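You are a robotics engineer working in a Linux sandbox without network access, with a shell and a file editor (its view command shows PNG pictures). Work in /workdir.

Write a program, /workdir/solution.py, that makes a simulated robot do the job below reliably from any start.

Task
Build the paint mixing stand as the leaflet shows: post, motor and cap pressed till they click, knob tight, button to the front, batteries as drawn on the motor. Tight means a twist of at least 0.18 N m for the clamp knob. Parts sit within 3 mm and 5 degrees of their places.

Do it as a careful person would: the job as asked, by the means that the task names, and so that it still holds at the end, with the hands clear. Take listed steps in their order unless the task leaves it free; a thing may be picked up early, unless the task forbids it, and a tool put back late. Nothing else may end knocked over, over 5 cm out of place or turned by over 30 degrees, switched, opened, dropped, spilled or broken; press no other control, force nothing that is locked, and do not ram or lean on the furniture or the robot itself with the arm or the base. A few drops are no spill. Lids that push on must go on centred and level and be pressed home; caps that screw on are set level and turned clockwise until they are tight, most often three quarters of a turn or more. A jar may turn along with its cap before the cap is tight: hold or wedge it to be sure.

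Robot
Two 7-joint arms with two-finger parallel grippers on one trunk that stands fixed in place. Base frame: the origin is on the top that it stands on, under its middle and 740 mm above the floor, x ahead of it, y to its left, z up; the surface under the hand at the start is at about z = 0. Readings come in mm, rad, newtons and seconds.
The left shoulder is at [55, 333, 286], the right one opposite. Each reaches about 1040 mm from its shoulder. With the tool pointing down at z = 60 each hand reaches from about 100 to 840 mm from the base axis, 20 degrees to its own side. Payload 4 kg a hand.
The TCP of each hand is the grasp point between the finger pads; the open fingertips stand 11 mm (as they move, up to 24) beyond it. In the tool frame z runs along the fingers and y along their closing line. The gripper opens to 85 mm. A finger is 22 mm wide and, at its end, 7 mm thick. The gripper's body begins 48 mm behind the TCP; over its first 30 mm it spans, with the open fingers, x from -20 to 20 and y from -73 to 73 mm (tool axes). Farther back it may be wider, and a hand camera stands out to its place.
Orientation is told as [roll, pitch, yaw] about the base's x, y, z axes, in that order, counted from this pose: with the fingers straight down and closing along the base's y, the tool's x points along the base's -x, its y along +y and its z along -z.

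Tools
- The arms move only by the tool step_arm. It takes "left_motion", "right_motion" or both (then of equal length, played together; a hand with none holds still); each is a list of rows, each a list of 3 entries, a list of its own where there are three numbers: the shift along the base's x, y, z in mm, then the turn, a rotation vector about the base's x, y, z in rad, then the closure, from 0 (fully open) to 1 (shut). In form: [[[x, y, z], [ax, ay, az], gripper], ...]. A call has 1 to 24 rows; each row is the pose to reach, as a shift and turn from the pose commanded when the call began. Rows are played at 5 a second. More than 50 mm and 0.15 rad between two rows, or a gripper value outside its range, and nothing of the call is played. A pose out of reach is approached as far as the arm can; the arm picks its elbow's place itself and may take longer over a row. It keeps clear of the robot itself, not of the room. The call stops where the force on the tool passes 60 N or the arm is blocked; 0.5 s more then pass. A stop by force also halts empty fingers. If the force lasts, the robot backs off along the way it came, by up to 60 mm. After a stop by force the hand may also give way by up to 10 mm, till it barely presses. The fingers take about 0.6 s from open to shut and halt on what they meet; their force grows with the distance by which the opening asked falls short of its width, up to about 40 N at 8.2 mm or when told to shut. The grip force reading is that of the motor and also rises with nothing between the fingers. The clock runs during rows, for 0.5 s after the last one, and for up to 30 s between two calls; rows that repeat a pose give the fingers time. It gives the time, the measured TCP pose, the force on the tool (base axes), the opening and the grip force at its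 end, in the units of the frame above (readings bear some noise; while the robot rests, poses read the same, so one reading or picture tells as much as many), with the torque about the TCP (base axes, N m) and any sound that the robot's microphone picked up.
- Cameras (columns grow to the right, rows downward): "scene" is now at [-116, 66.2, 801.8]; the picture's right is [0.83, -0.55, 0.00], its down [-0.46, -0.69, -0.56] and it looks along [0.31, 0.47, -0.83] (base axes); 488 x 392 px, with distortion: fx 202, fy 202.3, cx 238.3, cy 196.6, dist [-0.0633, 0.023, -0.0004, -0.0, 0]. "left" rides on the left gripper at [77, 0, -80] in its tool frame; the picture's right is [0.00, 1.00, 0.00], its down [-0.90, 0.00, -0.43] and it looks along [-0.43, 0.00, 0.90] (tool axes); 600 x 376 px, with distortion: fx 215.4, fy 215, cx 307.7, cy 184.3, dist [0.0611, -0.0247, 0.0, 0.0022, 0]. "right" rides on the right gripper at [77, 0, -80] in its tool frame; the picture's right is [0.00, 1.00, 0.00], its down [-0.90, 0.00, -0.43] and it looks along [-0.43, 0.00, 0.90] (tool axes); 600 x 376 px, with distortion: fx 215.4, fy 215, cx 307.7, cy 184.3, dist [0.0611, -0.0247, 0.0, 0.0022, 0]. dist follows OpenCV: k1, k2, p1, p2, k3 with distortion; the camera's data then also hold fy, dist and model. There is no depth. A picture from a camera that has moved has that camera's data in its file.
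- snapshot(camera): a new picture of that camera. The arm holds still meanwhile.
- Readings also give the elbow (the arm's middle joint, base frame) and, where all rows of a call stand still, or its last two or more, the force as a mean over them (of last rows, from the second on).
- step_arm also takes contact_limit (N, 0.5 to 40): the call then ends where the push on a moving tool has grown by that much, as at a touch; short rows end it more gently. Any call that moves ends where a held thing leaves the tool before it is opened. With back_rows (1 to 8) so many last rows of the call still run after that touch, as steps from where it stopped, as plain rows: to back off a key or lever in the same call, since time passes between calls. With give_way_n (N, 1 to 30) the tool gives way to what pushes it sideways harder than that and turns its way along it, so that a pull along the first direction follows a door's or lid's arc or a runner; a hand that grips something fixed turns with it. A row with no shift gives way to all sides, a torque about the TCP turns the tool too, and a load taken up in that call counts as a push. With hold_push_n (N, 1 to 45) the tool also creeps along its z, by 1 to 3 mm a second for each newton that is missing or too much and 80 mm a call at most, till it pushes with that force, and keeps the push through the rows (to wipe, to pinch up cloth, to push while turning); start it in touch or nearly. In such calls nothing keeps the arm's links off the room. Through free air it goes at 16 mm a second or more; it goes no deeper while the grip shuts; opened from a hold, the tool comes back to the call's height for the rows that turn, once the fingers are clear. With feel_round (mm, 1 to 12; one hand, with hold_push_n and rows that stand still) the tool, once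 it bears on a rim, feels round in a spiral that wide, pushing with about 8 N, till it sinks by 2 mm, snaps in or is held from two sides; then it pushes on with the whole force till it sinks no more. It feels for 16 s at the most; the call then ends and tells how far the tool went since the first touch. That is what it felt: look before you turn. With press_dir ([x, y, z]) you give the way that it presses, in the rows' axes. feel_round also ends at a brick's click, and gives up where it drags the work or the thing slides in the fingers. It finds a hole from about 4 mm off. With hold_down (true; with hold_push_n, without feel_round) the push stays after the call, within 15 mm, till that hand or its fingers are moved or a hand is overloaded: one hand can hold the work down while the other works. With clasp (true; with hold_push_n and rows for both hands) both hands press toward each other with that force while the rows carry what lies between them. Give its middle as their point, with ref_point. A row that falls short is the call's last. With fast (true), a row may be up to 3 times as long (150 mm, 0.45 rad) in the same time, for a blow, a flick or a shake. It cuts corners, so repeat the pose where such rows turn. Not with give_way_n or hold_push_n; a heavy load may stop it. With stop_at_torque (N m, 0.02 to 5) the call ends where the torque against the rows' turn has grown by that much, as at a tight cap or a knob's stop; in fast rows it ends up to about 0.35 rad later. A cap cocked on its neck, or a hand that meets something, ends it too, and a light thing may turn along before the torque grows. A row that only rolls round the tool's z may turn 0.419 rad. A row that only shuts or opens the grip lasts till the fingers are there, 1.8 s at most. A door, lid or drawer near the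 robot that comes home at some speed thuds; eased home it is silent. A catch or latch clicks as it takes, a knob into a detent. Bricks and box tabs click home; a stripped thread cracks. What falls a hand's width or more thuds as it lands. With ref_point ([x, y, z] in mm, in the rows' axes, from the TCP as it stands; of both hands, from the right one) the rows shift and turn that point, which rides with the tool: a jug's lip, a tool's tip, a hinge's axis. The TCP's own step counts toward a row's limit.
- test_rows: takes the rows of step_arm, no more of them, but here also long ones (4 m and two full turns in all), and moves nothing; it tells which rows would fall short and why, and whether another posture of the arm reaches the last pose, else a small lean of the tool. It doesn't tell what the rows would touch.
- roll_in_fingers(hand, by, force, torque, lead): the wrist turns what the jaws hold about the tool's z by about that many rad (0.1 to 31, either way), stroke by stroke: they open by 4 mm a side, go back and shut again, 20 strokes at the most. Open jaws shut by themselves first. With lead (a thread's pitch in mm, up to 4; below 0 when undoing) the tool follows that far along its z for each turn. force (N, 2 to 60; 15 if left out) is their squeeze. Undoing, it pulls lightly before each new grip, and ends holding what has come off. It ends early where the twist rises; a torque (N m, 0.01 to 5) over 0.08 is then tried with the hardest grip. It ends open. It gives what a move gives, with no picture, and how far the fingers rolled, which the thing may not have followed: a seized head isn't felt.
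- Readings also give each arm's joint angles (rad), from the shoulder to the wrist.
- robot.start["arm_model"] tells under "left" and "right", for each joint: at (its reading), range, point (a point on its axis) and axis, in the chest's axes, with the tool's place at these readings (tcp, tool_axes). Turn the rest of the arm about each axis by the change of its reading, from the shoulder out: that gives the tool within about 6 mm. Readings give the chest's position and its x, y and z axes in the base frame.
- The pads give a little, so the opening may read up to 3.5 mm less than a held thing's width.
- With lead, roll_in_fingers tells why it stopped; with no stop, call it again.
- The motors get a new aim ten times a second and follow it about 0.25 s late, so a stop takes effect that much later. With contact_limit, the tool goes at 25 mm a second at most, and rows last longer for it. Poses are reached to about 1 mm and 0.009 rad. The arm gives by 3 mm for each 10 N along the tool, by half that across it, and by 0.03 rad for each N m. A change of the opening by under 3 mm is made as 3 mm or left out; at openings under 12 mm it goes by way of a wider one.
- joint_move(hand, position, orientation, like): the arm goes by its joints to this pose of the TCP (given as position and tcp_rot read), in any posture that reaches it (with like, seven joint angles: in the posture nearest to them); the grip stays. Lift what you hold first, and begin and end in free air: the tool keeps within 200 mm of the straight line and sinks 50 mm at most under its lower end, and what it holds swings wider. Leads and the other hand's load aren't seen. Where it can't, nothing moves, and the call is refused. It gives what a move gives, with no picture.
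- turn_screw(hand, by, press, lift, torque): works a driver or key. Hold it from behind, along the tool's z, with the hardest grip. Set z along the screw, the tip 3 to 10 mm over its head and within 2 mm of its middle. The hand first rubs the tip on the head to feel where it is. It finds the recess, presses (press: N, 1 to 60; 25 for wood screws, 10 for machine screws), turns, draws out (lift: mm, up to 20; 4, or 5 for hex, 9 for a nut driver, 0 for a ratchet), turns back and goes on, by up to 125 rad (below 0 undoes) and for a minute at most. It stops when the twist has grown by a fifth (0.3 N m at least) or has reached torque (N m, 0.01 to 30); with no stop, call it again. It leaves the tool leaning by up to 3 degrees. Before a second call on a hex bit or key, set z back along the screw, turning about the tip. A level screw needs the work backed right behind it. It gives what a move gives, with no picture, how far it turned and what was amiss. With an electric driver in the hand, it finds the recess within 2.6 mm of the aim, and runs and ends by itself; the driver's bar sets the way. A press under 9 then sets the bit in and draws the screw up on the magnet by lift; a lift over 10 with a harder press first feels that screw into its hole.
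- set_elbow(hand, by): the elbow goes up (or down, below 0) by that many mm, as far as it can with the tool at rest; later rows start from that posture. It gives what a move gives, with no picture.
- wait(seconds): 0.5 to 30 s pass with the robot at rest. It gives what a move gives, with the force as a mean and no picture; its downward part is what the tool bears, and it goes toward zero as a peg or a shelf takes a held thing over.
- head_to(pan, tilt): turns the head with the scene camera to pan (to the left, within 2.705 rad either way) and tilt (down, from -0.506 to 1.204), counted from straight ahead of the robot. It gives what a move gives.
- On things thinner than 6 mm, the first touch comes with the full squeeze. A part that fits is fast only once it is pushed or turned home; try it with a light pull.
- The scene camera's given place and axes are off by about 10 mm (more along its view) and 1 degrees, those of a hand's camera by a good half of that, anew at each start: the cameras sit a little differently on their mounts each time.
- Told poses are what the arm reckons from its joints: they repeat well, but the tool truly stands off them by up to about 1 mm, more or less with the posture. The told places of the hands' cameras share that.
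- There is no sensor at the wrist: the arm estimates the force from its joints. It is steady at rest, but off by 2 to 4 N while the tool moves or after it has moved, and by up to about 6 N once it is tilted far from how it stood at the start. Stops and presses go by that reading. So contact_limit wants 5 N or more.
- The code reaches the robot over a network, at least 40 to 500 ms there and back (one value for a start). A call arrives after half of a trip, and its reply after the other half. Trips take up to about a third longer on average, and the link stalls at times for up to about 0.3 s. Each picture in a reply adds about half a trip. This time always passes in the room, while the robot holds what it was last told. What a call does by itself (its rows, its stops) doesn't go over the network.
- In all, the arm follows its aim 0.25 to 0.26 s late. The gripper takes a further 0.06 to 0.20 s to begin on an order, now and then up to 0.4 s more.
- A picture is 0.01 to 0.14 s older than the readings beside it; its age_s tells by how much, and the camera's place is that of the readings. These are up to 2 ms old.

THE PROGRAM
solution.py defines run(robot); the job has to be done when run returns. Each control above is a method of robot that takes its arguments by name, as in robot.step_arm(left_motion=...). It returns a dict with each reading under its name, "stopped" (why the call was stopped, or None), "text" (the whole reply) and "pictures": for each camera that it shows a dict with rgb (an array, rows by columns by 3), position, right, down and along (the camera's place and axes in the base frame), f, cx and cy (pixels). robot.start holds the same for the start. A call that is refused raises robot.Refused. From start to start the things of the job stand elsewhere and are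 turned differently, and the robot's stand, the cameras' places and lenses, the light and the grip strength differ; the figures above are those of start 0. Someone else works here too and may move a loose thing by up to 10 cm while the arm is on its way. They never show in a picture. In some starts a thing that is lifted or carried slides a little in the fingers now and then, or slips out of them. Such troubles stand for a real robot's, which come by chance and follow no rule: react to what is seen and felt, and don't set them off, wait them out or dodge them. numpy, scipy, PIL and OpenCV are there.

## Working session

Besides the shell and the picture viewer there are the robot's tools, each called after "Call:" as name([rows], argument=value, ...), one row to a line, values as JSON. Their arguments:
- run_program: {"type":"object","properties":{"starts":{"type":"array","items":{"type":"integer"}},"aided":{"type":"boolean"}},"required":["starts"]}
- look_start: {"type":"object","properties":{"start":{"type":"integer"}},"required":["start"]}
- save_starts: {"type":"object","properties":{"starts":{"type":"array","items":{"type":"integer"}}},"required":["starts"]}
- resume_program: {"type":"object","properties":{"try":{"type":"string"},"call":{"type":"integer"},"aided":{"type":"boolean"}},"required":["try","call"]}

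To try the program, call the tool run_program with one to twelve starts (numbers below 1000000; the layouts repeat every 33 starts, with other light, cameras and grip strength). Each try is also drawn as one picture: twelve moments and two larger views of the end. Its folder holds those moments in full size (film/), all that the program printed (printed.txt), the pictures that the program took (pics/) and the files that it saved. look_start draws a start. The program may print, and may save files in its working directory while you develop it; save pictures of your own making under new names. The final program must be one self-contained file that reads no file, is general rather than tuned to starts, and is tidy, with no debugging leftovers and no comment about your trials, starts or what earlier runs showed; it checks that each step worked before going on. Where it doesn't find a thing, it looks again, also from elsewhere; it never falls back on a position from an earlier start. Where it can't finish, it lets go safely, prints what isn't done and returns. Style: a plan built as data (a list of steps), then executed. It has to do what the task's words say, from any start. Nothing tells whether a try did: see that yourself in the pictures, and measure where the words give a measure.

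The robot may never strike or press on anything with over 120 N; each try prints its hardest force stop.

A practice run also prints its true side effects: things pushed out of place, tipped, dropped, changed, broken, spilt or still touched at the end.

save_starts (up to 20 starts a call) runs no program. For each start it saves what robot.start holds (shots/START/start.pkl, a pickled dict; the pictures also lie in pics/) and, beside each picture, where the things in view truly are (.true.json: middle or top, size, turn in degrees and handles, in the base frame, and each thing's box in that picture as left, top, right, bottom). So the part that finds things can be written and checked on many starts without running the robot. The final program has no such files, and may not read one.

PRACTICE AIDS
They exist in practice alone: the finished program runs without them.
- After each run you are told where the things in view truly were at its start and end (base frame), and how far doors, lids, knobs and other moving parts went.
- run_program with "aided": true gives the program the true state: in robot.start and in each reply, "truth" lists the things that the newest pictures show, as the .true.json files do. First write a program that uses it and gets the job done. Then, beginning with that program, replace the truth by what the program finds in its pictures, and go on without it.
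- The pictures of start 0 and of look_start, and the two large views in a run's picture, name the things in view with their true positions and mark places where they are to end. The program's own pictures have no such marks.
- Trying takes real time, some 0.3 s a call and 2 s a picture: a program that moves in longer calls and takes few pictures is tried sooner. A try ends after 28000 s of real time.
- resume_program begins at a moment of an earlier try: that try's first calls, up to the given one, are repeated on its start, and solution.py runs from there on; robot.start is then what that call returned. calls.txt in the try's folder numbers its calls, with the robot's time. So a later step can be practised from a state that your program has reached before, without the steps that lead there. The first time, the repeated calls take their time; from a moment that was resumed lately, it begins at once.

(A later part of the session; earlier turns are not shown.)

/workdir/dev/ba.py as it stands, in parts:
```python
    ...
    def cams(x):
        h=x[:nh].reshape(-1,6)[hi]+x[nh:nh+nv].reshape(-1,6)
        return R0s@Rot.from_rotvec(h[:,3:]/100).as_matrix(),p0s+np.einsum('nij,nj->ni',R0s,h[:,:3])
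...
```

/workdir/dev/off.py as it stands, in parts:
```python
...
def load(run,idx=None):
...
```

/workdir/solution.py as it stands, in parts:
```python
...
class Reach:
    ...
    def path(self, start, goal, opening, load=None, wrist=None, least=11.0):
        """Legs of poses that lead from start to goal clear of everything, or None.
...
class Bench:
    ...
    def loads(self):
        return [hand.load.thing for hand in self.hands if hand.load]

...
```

View /workdir/runs/027_start1001/film.png

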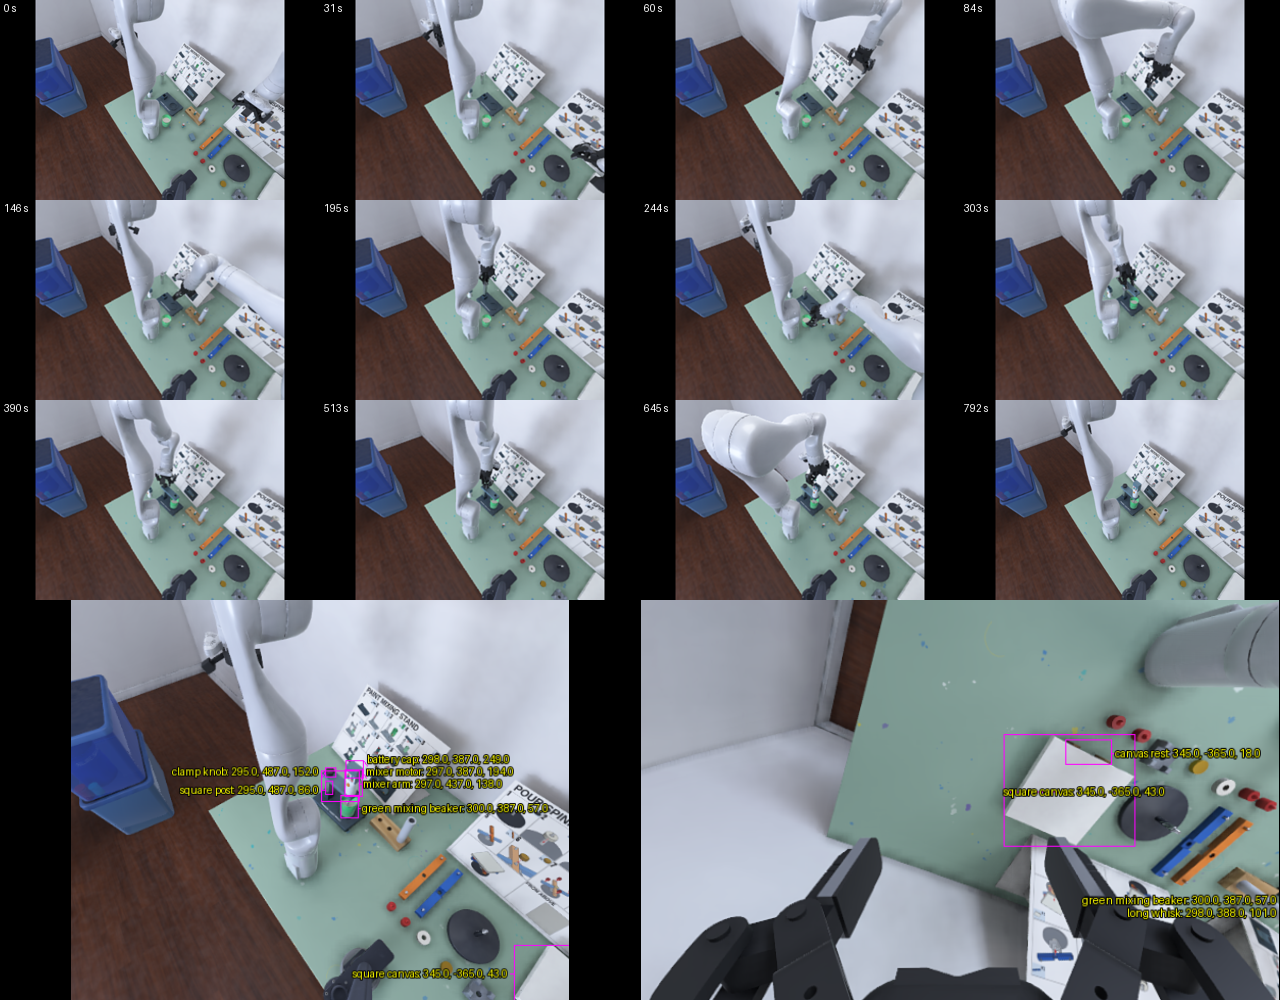

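View /workdir/runs/027_start1009/film.png

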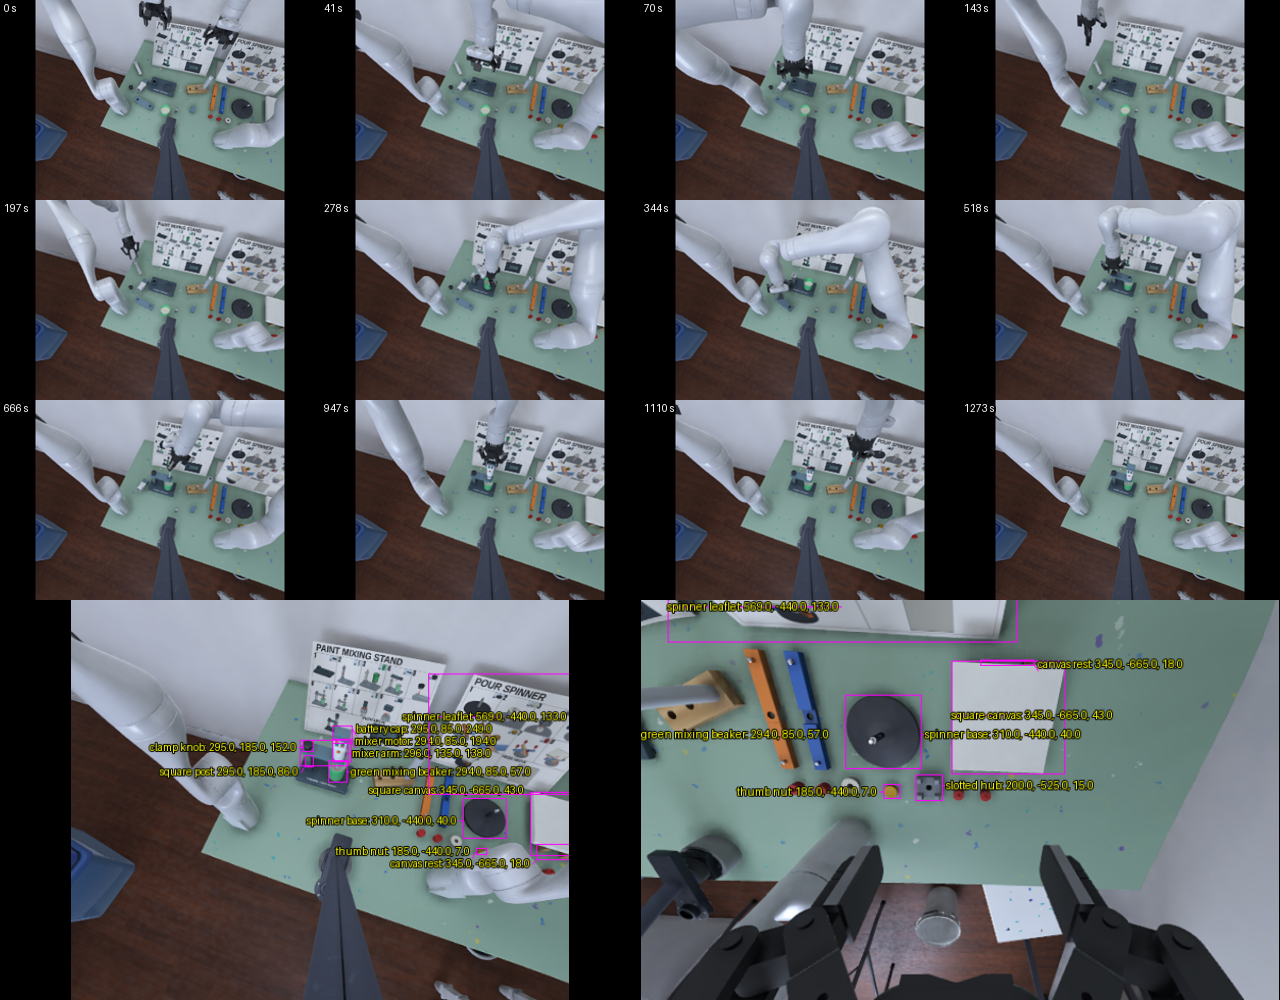

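```bash
cd /workdir && for d in runs/027_start*; do echo $d $(ls $d/pics/*.png | wc -l) $(wc -l < $d/calls.txt); done; tail -60 runs/027_start1009/calls.txt | cut -c1-160; ls runs/027_start1009/pics | tail -30; ls src dev
```

```text
runs/027_start1001 87 291
runs/027_start1005 106 377
runs/027_start1009 142 509
runs/027_start1013 92 341
runs/027_start1017 105 405
runs/027_start1021 113 399
runs/027_start1025 92 322
runs/027_start1029 106 383
runs/027_start1033 97 346
runs/027_start1037 87 299
450 1160.0 s step_arm
451 1161.0 s step_arm
452 1162.6 s step_arm
453 1164.3 s step_arm
454 1165.5 s step_arm
455 1167.0 s step_arm
456 1168.7 s step_arm
457 1170.0 s step_arm
458 1171.6 s step_arm
459 1173.2 s step_arm
460 1174.3 s step_arm
461 1175.9 s step_arm
462 1177.5 s step_arm
463 1178.6 s step_arm
464 1180.1 s step_arm
465 1181.5 s step_arm
466 1181.7 s snapshot
467 1183.8 s step_arm
468 1184.0 s snapshot
469 1186.4 s step_arm
470 1186.6 s snapshot
471 1188.3 s step_arm
472 1190.6 s step_arm
473 1193.5 s step_arm
474 1194.8 s step_arm
475 1196.4 s step_arm
476 1196.6 s snapshot
477 1198.0 s step_arm
478 1198.2 s snapshot
479 1203.0 s step_arm
480 1205.8 s joint_move
481 1209.7 s step_arm
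482 1214.1 s step_arm
483 1216.7 s joint_move
484 1216.9 s snapshot
485 1219.6 s step_arm
486 1219.7 s snapshot
487 1221.8 s step_arm
488 1223.2 s step_arm
489 1224.5 s step_arm
490 1224.7 s snapshot
491 1230.1 s step_arm
492 1231.1 s step_arm
493 1232.4 s step_arm
494 1233.9 s step_arm
495 1234.0 s snapshot
496 1236.9 s step_arm
497 1237.0 s snapshot
498 1239.5 s step_arm
499 1239.7 s snapshot
500 1241.4 s step_arm
501 1244.2 s step_arm
502 1254.8 s step_arm
503 1257.5 s step_arm
504 1260.1 s step_arm
505 1262.0 s step_arm
506 1263.8 s step_arm
507 1264.0 s snapshot
508 1269.4 s step_arm
509 1273.3 s joint_move
480_right.json
480_right.png
482_right.json
482_right.png
484_right.json
484_right.png
516_right.json
516_right.png
518_right.json
518_right.png
520_right.json
520_right.png
526_right.json
526_right.png
528_right.json
528_right.png
534_left.json
534_left.png
536_left.json
536_left.png
540_left.json
540_left.png
546_left.json
546_left.png
548_left.json
548_left.png
550_left.json
550_left.png
558_left.json
558_left.png
dev:
aided.py
ba.py
ba_004_start1.pkl
c1.py
c2.py
c3.py
c4.py
cal012.pkl
cal_014_start13.pkl
cal_014_start22.pkl
cal_014_start26.pkl
cal_016_start0.pkl
cal_016_start1.pkl
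cal_016_start10.pkl
cal_016_start11.pkl
cal_016_start2.pkl
cal_016_start3.pkl
cal_016_start4.pkl
cal_016_start5.pkl
cal_016_start6.pkl
cal_016_start7.pkl
cal_016_start8.pkl
cal_016_start9.pkl
ck.py
cov.py
e1.py
e2.py
e3.py
e4.py
e5.py
e6.py
ed.py
ehead.py
emodels.py
f1.py
f2.py
f3.py
fake.py
final.sh
g1.py
g2.py
joint.py
k1.py
k2.py
k3.py
k4.py
k5.py
k6.py
k7.py
lay.py
list.py
list.txt
m.png
m2.png
maps.py
mk.sh
mont.py
o1.txt
o2.txt
off.py
ortho.py
p1.py
p2.py
p3.py
p4.py
p5.py
p6.py
q1.py
q2.py
q3.py
q4.py
q5.py
q6.py
r1.py
r10.py
r11.py
r12.py
r13.py
r14.py
r15.py
r16.py
r17.py
r18.py
r19.py
r2.py
r20.py
r21.py
r3.py
r4.py
r5.py
r6.py
r7.py
r8.py
r9.py
s1.py
s2.py
s3.py
s4.py
sh.py
sum.sh
sv.txt
t1.py
t2.py
truth.py
u1.py
u2.py
u3.py
u4.py
unused.py
w1.py
w_start0.pkl
w_start1.pkl
w_start10.pkl
w_start11.pkl
w_start13.pkl
w_start2.pkl
w_start22.pkl
w_start26.pkl
w_start3.pkl
w_start4.pkl
w_start5.pkl
w_start6.pkl
w_start7.pkl
w_start8.pkl
w_start9.pkl
x0.py
x1.py
x_drop.py
x_land.py
xlib.py
xlib2.py

src:
a_geom.py
b_body.py
c_parts.py
d_view.py
e_kin.py
f_world.py
g_hand.py
h_plan.py
i_see.py
j_find.py
k_eyes.py
m_bench.py
n_fitting.py
y_job.py
```

```bash
cd /workdir && cat runs/027_start1009/pics/528_right.json; echo; grep -n -i "batter" solution.py | head -80; sed -n '/^PLAN/,/^]/p' solution.py
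```

```text
{"position": [296.3, 52.7, 448.8], "right": [1.0, 0.0023, -0.0022], "down": [0.0026, -0.9912, 0.1325], "along": [-0.0019, -0.1325, -0.9912], "f": 215.4, "cx": 307.7, "cy": 184.3, "fy": 215.0, "dist": [0.0611, -0.0247, 0.0, 0.0022, 0], "model": "radial", "age_s": 0.04}
504:def battery_kind():
513:    return Kind('battery', shape, [rod(13.8, 0, 50)], [UPRIGHT, turn(X, 90)], ROUND, holds,
547:WHISK, MOTOR, BATTERY, CAP, HOLDER = whisk_kind(), motor_kind(), battery_kind(), cap_kind(), holder_kind()
550:IN_HOLDER = {WHISK: [shift(47.1, 0, 30)], BATTERY: [shift(x, 0, 6) @ END_OVER_END for x in (-5, -47)]}
1969:KIT = [BASE, HOLDER, ARM, MOTOR, BEAKER, POST, CAP, KNOB, WHISK, BATTERY, BATTERY]
2507:    Step('left battery', BATTERY, 'motor', shift(-8.3, 0, 64.3), Fitting.press, entry=38, guided=28, push=35,
2509:    Step('right battery', BATTERY, 'motor', shift(8.3, 0, 64.3), Fitting.press, entry=38, guided=28, push=35,
PLAN = [
    Step('post', POST, 'base', shift(-60, 0, 18), Fitting.click, entry=30, guided=25, pivot=(0, 0, 15)),
    Step('beaker', BEAKER, 'base', shift(40, 0, 18), Fitting.press, entry=8, guided=4, push=8,
         play=(1, 1, 0.3, 0.2, 0.2, 0.1)),
    Step('arm', ARM, 'post', shift(50.3, 0, 110), Fitting.press, entry=26, guided=9, push=15,
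         pivot=(-50.3, 0, 0), play=(0.3, 0.3, 0.5, 1, 3, 1.5), peeks=(62, 40, 22)),
    Step('knob', KNOB, 'post', shift(0, 0, 124.3), Fitting.tighten, entry=12, guided=8.5, askew=4, clamps='arm'),
    Step('whisk', WHISK, 'arm', shift(49.5, 0, -97.5), Fitting.press, entry=118, guided=8, push=15,
         pivot=(0, 0, 118), play=(1, 1, 0.5, 1, 1, 0.1)),
    Step('motor', MOTOR, 'arm', shift(49.5, 0, 14.3), Fitting.click, entry=30, guided=4, feel=True, askew=6,
         play=(0.3, 0.3, 0.4, 0.6, 0.6, 1.5)),
    Step('left battery', BATTERY, 'motor', shift(-8.3, 0, 64.3), Fitting.press, entry=38, guided=28, push=35,
         pivot=(0, 0, 38), drawn=True),
    Step('right battery', BATTERY, 'motor', shift(8.3, 0, 64.3), Fitting.press, entry=38, guided=28, push=35,
         pivot=(0, 0, 38), drawn=True),
    Step('cap', CAP, 'motor', shift(0, 0, 93.5), Fitting.click, entry=21, guided=5.5, feel=True, askew=6),
]
```

```bash
cd /workdir && sed -n 1,40p solution.py && tail -150 solution.py
```

```text
"""Builds the paint mixing stand.

The hands' cameras survey the table; each part is found by its paints and measured by fitting its shape to the edges
in the pictures. The steps of PLAN are then done in the leaflet's order: a part is fetched, regripped on the way where
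it must be, aimed at its seat by eye, felt into it and made fast. Each step is checked by depth, click or twist and
by eye. After a setback, whatever has moved or fallen is looked for and the step is tried again.
"""
import collections
import contextlib
import copy
import functools
import itertools
import math
from dataclasses import dataclass, field
from typing import Callable

import cv2
import numpy as np
from scipy import ndimage
from scipy.spatial import cKDTree
from scipy.spatial.transform import Rotation

# ----------------------------------------------------------------------------
# Poses: 4 x 4 matrices, millimetres
# ----------------------------------------------------------------------------

X, Y, Z = np.eye(3)
TOOL_DOWN = np.diag([-1.0, 1.0, -1.0])


def unit(v):
    return v / np.maximum(np.linalg.norm(v, axis=-1, keepdims=True), 1e-12)


def pose(position=(0, 0, 0), axes=None):
    T = np.eye(4)
    T[:3, 3] = position
    if axes is not None:
        T[:3, :3] = axes
    return T
    def fetch(self, step):
        """Gets the step's part into a hand, held so that it can be fitted. Returns that carry."""
        thing = self.parts().get(step.name)
        if thing is None:
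            raise Setback(f'the {step.name} is not to be seen')
        for _ in range(6):
            carries = plan_carries(self.hands, self.world, thing, self.seat_of(step), shunned=self.shunned)
            if carries:
                carry = carries[0]
                if self.alarms[thing.kind]:
                    self.shunned.add((carry.hand, carry.grip))
                self.take(carry, thing)
                self.shunned.clear()
                if len(carries) == 1:
                    return carry
                self.put_down(carry.hand, carry.goal, carry.place)
            elif self.shunned:
                self.shunned.clear()
            elif not self.make_room(step, thing):
                break
        self.lose(thing, f'there is no way to bring the {step.name} to its place')

    # Building

    def seated(self, step, thing):
        """Puts a thing into a step's seat, as the program has it."""
        way_up = self.ways_up.get(step.name, UPRIGHT)
        thing.joint = Joint(self.built[step.parent], step.seat @ way_up, apply(inverse(way_up), step.pivot), step.play)
        thing.pose = self.seat_of(step)
        return thing

    def fit(self, step, carry, stages):
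        """Takes the held part through the stages and its finish, and lets go of it."""
        thing, fitting = carry.hand.load.thing, Fitting(self, carry.hand, step)
        try:
            for stage in stages + [step.finish]:
                stage(fitting)
        except Setback:
            fitting.back_out()
            raise
        thing.fitted, self.built[step.name] = True, self.seated(step, thing)
        if step.clamps:
            self.built[step.clamps].joint.play = CLAMPED_PLAY
        self.release(carry.hand, carry.place)

    def inspect(self, step, hand):
        """Makes sure by eye that a part has stayed in its seat."""
        thing, views = self.built[step.name], []
        for view in itertools.chain([self.eyes.snap(hand)], self.looks(thing.middle, 220, 3)):
            views.append(view)
            if abs(height_over_seat(thing, views, self.world.things)) < 4:
                return
        del self.built[step.name]
        thing.fitted = False
        self.fallen.add(step.kind)
        self.lose(thing, f'the {step.name} is not in its seat')

    def look_in_seat(self, step):
        """The step's part, if it has been lost at its seat and is seen to stand in it; or None."""
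        thing, world = self.seated(step, Thing(step.kind, UPRIGHT)), self.world
        lost = [other for other in self.astray
                if other.kind is step.kind and math.dist(other.middle[:2], thing.middle[:2]) < 80]
        if not (lost and self.alarms[step.kind] < 3 if self.astray else step.kind in self.missing()):
            return None
        self.world = world.plus(Thing(step.kind, raised(thing.pose, step.guided)))
        try:
            views = list(self.looks(thing.middle, 220, 3))
        finally:
            self.world = world
        self.confirm_stand(views)
        heights = np.arange(0, min(step.entry, 40) + 1, 4)
        height = height_over_seat(self.seated(step, thing), views, world.without(*lost).things, heights)
        if math.isinf(height):
            return None
        thing.pose = raised(thing.pose, max(height, 0))
        self.world = world.without(*lost).plus(thing)
        self.astray = [other for other in self.astray if other not in lost]
        return thing

    def resume(self, step, thing):
        """Takes hold of a part that stands in its seat's mouth and finishes it, without lifting it out."""
        kind, seat = step.kind, self.seat_of(step)
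        height = thing.pose[2, 3] - seat[2, 3]
        stop = Stop(reaches_in(self.hands, self.world.without(thing)), kind, seat, [grip.fits for grip in kind.grips])
        for hand, k in leaders(stop.best, 1):
            place = stop.hold(hand, k)
            pick = Hold(raised(place.tool, height), place.opening, raised(place.stand_off, height))
            carry = Carry(self.hands[hand], kind.grips[k], pick, place, stop.best[hand, k])
            self.grasp(carry, thing)
            return self.fit(step, carry, [Fitting.enter] if height > step.guided + 2 else [])
        self.lose(thing, f'there is no way to take hold of the {step.name}')

    def attempt(self, step):
        self.empty_hands()
        if step.name in self.built:
            return
        if self.base in self.astray:
            self.look_round(self.base)
        if step.drawn and step.name not in self.ways_up:
            self.read_label([other for other in PLAN if other.drawn])
        if thing := self.look_in_seat(step):
            return self.resume(step, thing)
        if self.astray or self.missing():
            self.search()
        self.look_ahead()
        carry = self.fetch(step)
        self.fit(step, carry, [Fitting.approach, Fitting.enter])
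        self.inspect(step, carry.hand)

    def perform(self, step):
        """Returns whether the step could be done."""
        self.link.clicks = fruitless = 0
        for _ in range(ATTEMPTS):
            try:
                self.attempt(step)
                return True
            except (Setback, ValueError) as setback:
                print(f'{step.name}: {setback}')
            fruitless += step.kind in self.missing() and not self.astray
            if fruitless == SEARCHES:
                break
        return False

    def withdraw(self):
        """Puts down what is held and takes both hands out of the way."""
        for _ in range(3):
            with contextlib.suppress(Setback, ValueError):
                self.empty_hands()
        for hand in self.hands:
            with contextlib.suppress(Setback, ValueError):
                if not hand.load:
                    self.park(hand)

    def build(self):
        try:
            self.survey()
            self.built['base'] = self.base
            for step in PLAN:
                if not self.perform(step):
                    break
        except (Setback, ValueError) as setback:
            print(setback)
        self.withdraw()


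def run(robot):
    job = Job(robot)
    job.build()
    undone = [step.name for step in job.remaining()]
    print('Not done: ' + ', '.join(undone) if undone else 'The paint mixing stand is built.')
```

```bash
cd /workdir && md5sum solution.py && cat > dev/pol.py <<'EOF'
"""Montage: for each try of a run, the last close pictures of the motor's top before the cap, and of its label."""
import sys, glob, json, os
import numpy as np, cv2
run = sys.argv[1]
ends = json.loads(sys.argv[2])
def proj(c, p):
    d = np.array(p) - c['position']
    x, y, z = d @ c['right'], d @ c['down'], d @ c['along']
    if z < 20: return None
    u, v = x / z, y / z
    r2 = u*u + v*v
    k = 1 + c['dist'][0]*r2 + c['dist'][1]*r2*r2
    return c['cx'] + c['f']*u*k, c['cy'] + c['fy']*v*k, z
for s, (mx, my) in ends.items():
    files = sorted(glob.glob(f'runs/{run}_start{s}/pics/*.json'))
    tiles = []
    for f in files[-22:]:
        c = json.load(open(f))
        q = proj(c, (mx, my, 225))
        if q is None: continue
        im = cv2.imread(f[:-5] + '.png')
        h = 55 * c['f'] / q[2]
        M = np.array([[90/h, 0, 90 - q[0]*90/h], [0, 90/h, 90 - q[1]*90/h]])
        t = cv2.warpAffine(im, M, (180, 180), flags=cv2.INTER_CUBIC)
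        cv2.putText(t, os.path.basename(f)[:-5], (2, 12), 0, 0.4, (0, 255, 255), 1)
        tiles.append(t)
    while len(tiles) % 8: tiles.append(np.zeros((180, 180, 3), np.uint8))
    cv2.imwrite(f'/tmp/pol_{s}.png', np.vstack([np.hstack(tiles[i:i+8]) for i in range(0, len(tiles), 8)]))
EOF
python3 dev/pol.py 027 '{"1001":[297,387],"1009":[294,85]}'; sed -n 495,552p solution.py; grep -n "def read_label" -A32 solution.py
```

```text
df4f247f7aeab32edaa8ccaa11c8589d  solution.py
             + grips(42, (0, 0, 77), 11, [90, -90], both_ways(45, 57, 70), fits_up_to=0)
             + grips(42, (0, 0, 77), 7, [90, -90], both_ways(85, 100, 115, 130), fits_up_to=0)
             + grips(26, (0, 0, 80), 10, [0, 180], both_ways(45, 60, 90, 120), fits_up_to=0, cost=0.3)
             + grips(36.2, (0, 0, 17), 12, [0, 90, 180, -90], both_ways(70, 95, 120, 145), fits_up_to=0, cost=0.3))
    return Kind('motor', shape, solids, [UPRIGHT, turn(X, 99.2), turn(X, 93) @ turn(Z, 180)], 1, holds,
                twin=turn(Z, 180), telltale=Solid(30, 2, 69, 90, y=13),
                odd_rests=[turn(X, 87.5) @ turn(Z, side) for side in (90, -90)])


def battery_kind():
    shape = Shape().loft([circle(13.5, z, sides=16) for z in (0, 34.1, 47.8)], ['teal', 'red'], False, False)
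    shape.add_face(circle(13.5, 0, sides=16)[::-1], 'steel')
    shape.add_face(circle(13.5, 47.8, sides=16), 'steel')
    holds = grips(13.7, (0, 0, 25), 5.3, [0], both_ways(90), fits_up_to=0)
    for T in (UPRIGHT, END_OVER_END):
        holds += end_grips(13.7, 40, both_ways(0, 15), T=T) + end_grips(13.7, 39.5, both_ways(28), cost=0.4, T=T)
        holds += end_grips(13.7, 30, both_ways(15, 30), fits=False, T=T)
        holds += end_grips(13.7, 22, both_ways(45, 60), 5.3, fits=False, T=T)
    return Kind('battery', shape, [rod(13.8, 0, 50)], [UPRIGHT, turn(X, 90)], ROUND, holds,
                twin=END_OVER_END, telltale=rod(15, 36, 45), odd_rests=[turn(X, 180)])


def cap_kind():
    sizes = ((36.8, 20.6, 21), (36.8, 20.6, 0), (42.1, 25.7, 0), (42.1, 25.7, 24))
    shape = Shape().loft([rectangle(*size) for size in sizes], 'slate')
    holds = []
    for width, yaw, cost in ((26, 0, 0.0), (42, 90, 0.2)):
        holds += grips(width, (0, 0, 15), 7, [yaw], both_ways(0, 15, 30), fits_up_to=0, cost=cost)
        holds += grips(width, (0, 0, 12), 9, [yaw], both_ways(45, 135), fits_up_to=0, cost=cost)
        holds += grips(width, (0, 0, 12), 6, [yaw], both_ways(90) + [180], fits_up_to=0, cost=cost)
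    return Kind('cap', shape, [Solid(42, 26, 0, 24.5)], [UPRIGHT], 2, holds,
                twin=shift(z=24) @ turn(X, 180),
                mouth=np.concatenate([rectangle(24 * k, 14 * k, 0) for k in (0.3, 0.6, 1)]),
                odd_rests=[turn(X, 180), turn(X, 90), turn(Y, 90)])


def holder_kind():
    shape = Shape().loft([rectangle(140, 60, 0), rectangle(140, 60, 23.2)], 'wood')
    shape.loft([circle(28.2, 23.2, 47.1), circle(28.2, 147.5, 47.1)], 'white', bottom=False)
    return Kind('holder', shape, [Solid(140, 60, 0, 23.6), rod(28, 23.6, 148, x=47)])


def leaflet_kind():
    board = shift(y=-96.3) @ turn(X, 60)
    shape = Shape().outline(apply(board, rectangle(421.5, 305.6, 0, y=152.8)), board[:3, 2])
    shape.add_face(apply(board, rectangle(421.5, 20, 0, y=10)), 'white')
    shape.add_face(apply(board, rectangle(421.5, 285.6, 0, y=162.8)), 'print')
    return Kind('leaflet', shape, [Solid(421, 306, -5, 0, y=153, T=board), Solid(421, 193, 0, 5),
                                   Solid(300, 150, -70, 0, y=125, T=board)])


BASE, POST, BEAKER, ARM, KNOB = base_kind(), post_kind(), beaker_kind(), arm_kind(), knob_kind()
WHISK, MOTOR, BATTERY, CAP, HOLDER = whisk_kind(), motor_kind(), battery_kind(), cap_kind(), holder_kind()
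LEAFLET, BASE_PLATE = leaflet_kind(), base_plate()

IN_HOLDER = {WHISK: [shift(47.1, 0, 30)], BATTERY: [shift(x, 0, 6) @ END_OVER_END for x in (-5, -47)]}


2553:    def read_label(self, steps):
2554-        """Reads from the label on their parent's front which way up the steps' parts go."""
2555-        parent = self.built[steps[0].parent]
2556-        patch = np.array([(x, 0, z) for x in (-1.5, 0, 1.5) for z in (-1, 0, 1)])
2557-        ends = np.array([[patch + (step.seat[0, 3], -LABEL_DEPTH, z) for z in LABEL_ENDS] for step in steps])
2558-        for view in self.looks(apply(parent.pose, ends).mean((0, 1, 2)), 150, 4, along=parent.pose[:3, 1]):
2559-            self.confirm_stand([view])
2560-            uv, seen = view.project(apply(parent.pose, ends))
2561-            upper, lower = view.sample(tones(view), uv)[..., 1].mean(2).T
2562-            if seen.all() and np.abs(upper - lower).min() > 0.15:
2563-                self.ways_up.update({step.name: UPRIGHT if redder > 0 else END_OVER_END
2564-                                     for step, redder in zip(steps, upper - lower)})
2565-                return
2566-        raise Setback(f'the drawing on the front of the {parent.kind.name} cannot be read')
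2567-
2568-    # Fetching
2569-
2570-    def move_early(self, step):
2571-        """Moves a later step's part to where it can be fetched from when its turn comes. Returns whether it could."""
2572-        thing = self.parts()[step.name]
2573-        carries = plan_carries(self.hands, self.world, thing, self.seat_of(step), self.world_at(step))
2574-        for carry in carries:
2575-            self.take(carry, thing)
2576-            self.put_down(carry.hand, carry.goal, carry.place)
2577-        return bool(carries)
2578-
2579-    def look_ahead(self):
2580-        """Gets those parts out now that the growing stand would hem in."""
2581-        for step in self.remaining()[1:]:
2582-            thing = self.parts().get(step.name)
2583-            if thing and not step.drawn and step.kind not in IN_HOLDER:
2584-                now, then = (ease_of_taking(self.hands, world, thing) for world in (self.world, self.world_at(step)))
2585-                if then < min(now - 0.3, 1.2):
```

View /tmp/pol_1001.png

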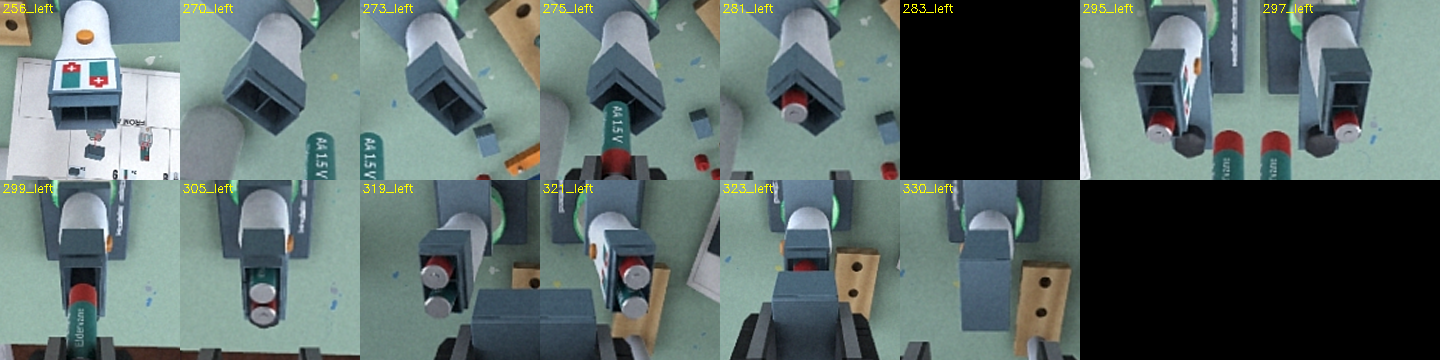

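```bash
cd /workdir && cat > dev/pol2.py <<'EOF'
"""Montage: per try, the label picture and the pictures of the motor's top just before the cap goes on."""
import sys, glob, json, os
import numpy as np, cv2
run = sys.argv[1]
def proj(c, p):
    d = np.array(p) - c['position']
    x, y, z = d @ c['right'], d @ c['down'], d @ c['along']
    if z < 20: return None
    u, v = x / z, y / z
    r2 = u*u + v*v
    k = 1 + c['dist'][0]*r2 + c['dist'][1]*r2*r2
    return c['cx'] + c['f']*u*k, c['cy'] + c['fy']*v*k, z
def tool(c):
    r, d, a = (np.array(c[k]) for k in ('right', 'down', 'along'))
    x, z = -0.9*d - 0.43*a, -0.43*d + 0.9*a
    return np.array(c['position']) - 77*x + 80*z, z
def tile(f, c, p, tag, up=None):
    q = proj(c, p); im = cv2.imread(f[:-5] + '.png'); h = 45 * c['f'] / q[2]
    n = 100
    # turn the tile so that base +y (the post's side) lies to the left
    q2 = proj(c, np.array(p) + (0, 10, 0)); a = np.arctan2(q2[1]-q[1], q2[0]-q[0])
    M = cv2.getRotationMatrix2D((q[0], q[1]), np.degrees(a) + 180, n/h); M[:, 2] += (n - q[0], n - q[1])
    t = cv2.warpAffine(im, M, (2*n, 2*n), flags=cv2.INTER_CUBIC)
    cv2.putText(t, tag, (2, 12), 0, 0.42, (0, 255, 255), 1)
    return t
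rows = []
for d in sorted(glob.glob(f'runs/{run}_start*')):
    s = d.split('start')[-1]
    files = sorted(glob.glob(d + '/pics/*.json')); cams = [json.load(open(f)) for f in files]
    p, z = tool(cams[-1]); m = p + z * (252 - p[2]) / z[2]
    lab = np.array([m[0] - 13, m[1], 212])
    def score(c):
        v = lab - c['position']; n = np.linalg.norm(v)
        return (v[0] / n) * (np.array(c['along']) @ v / n > 0.93) * (120 < n < 190)
    k = max(range(len(files) // 2, len(files)), key=lambda i: score(cams[i]))
    tiles = [tile(files[k], cams[k], lab, s + ' label')]
    tiles += [tile(files[i], cams[i], (m[0], m[1], 240), s + ' ' + os.path.basename(files[i])[:3]) for i in (-4, -3)]
    rows.append(np.hstack(tiles))
if len(rows) % 2: rows.append(np.zeros_like(rows[0]))
cv2.imwrite('/tmp/pol_all.png', np.vstack([np.hstack(rows[i:i+2]) for i in range(0, len(rows), 2)]))
EOF
python3 dev/pol2.py 027
```

```text
(no output)
```

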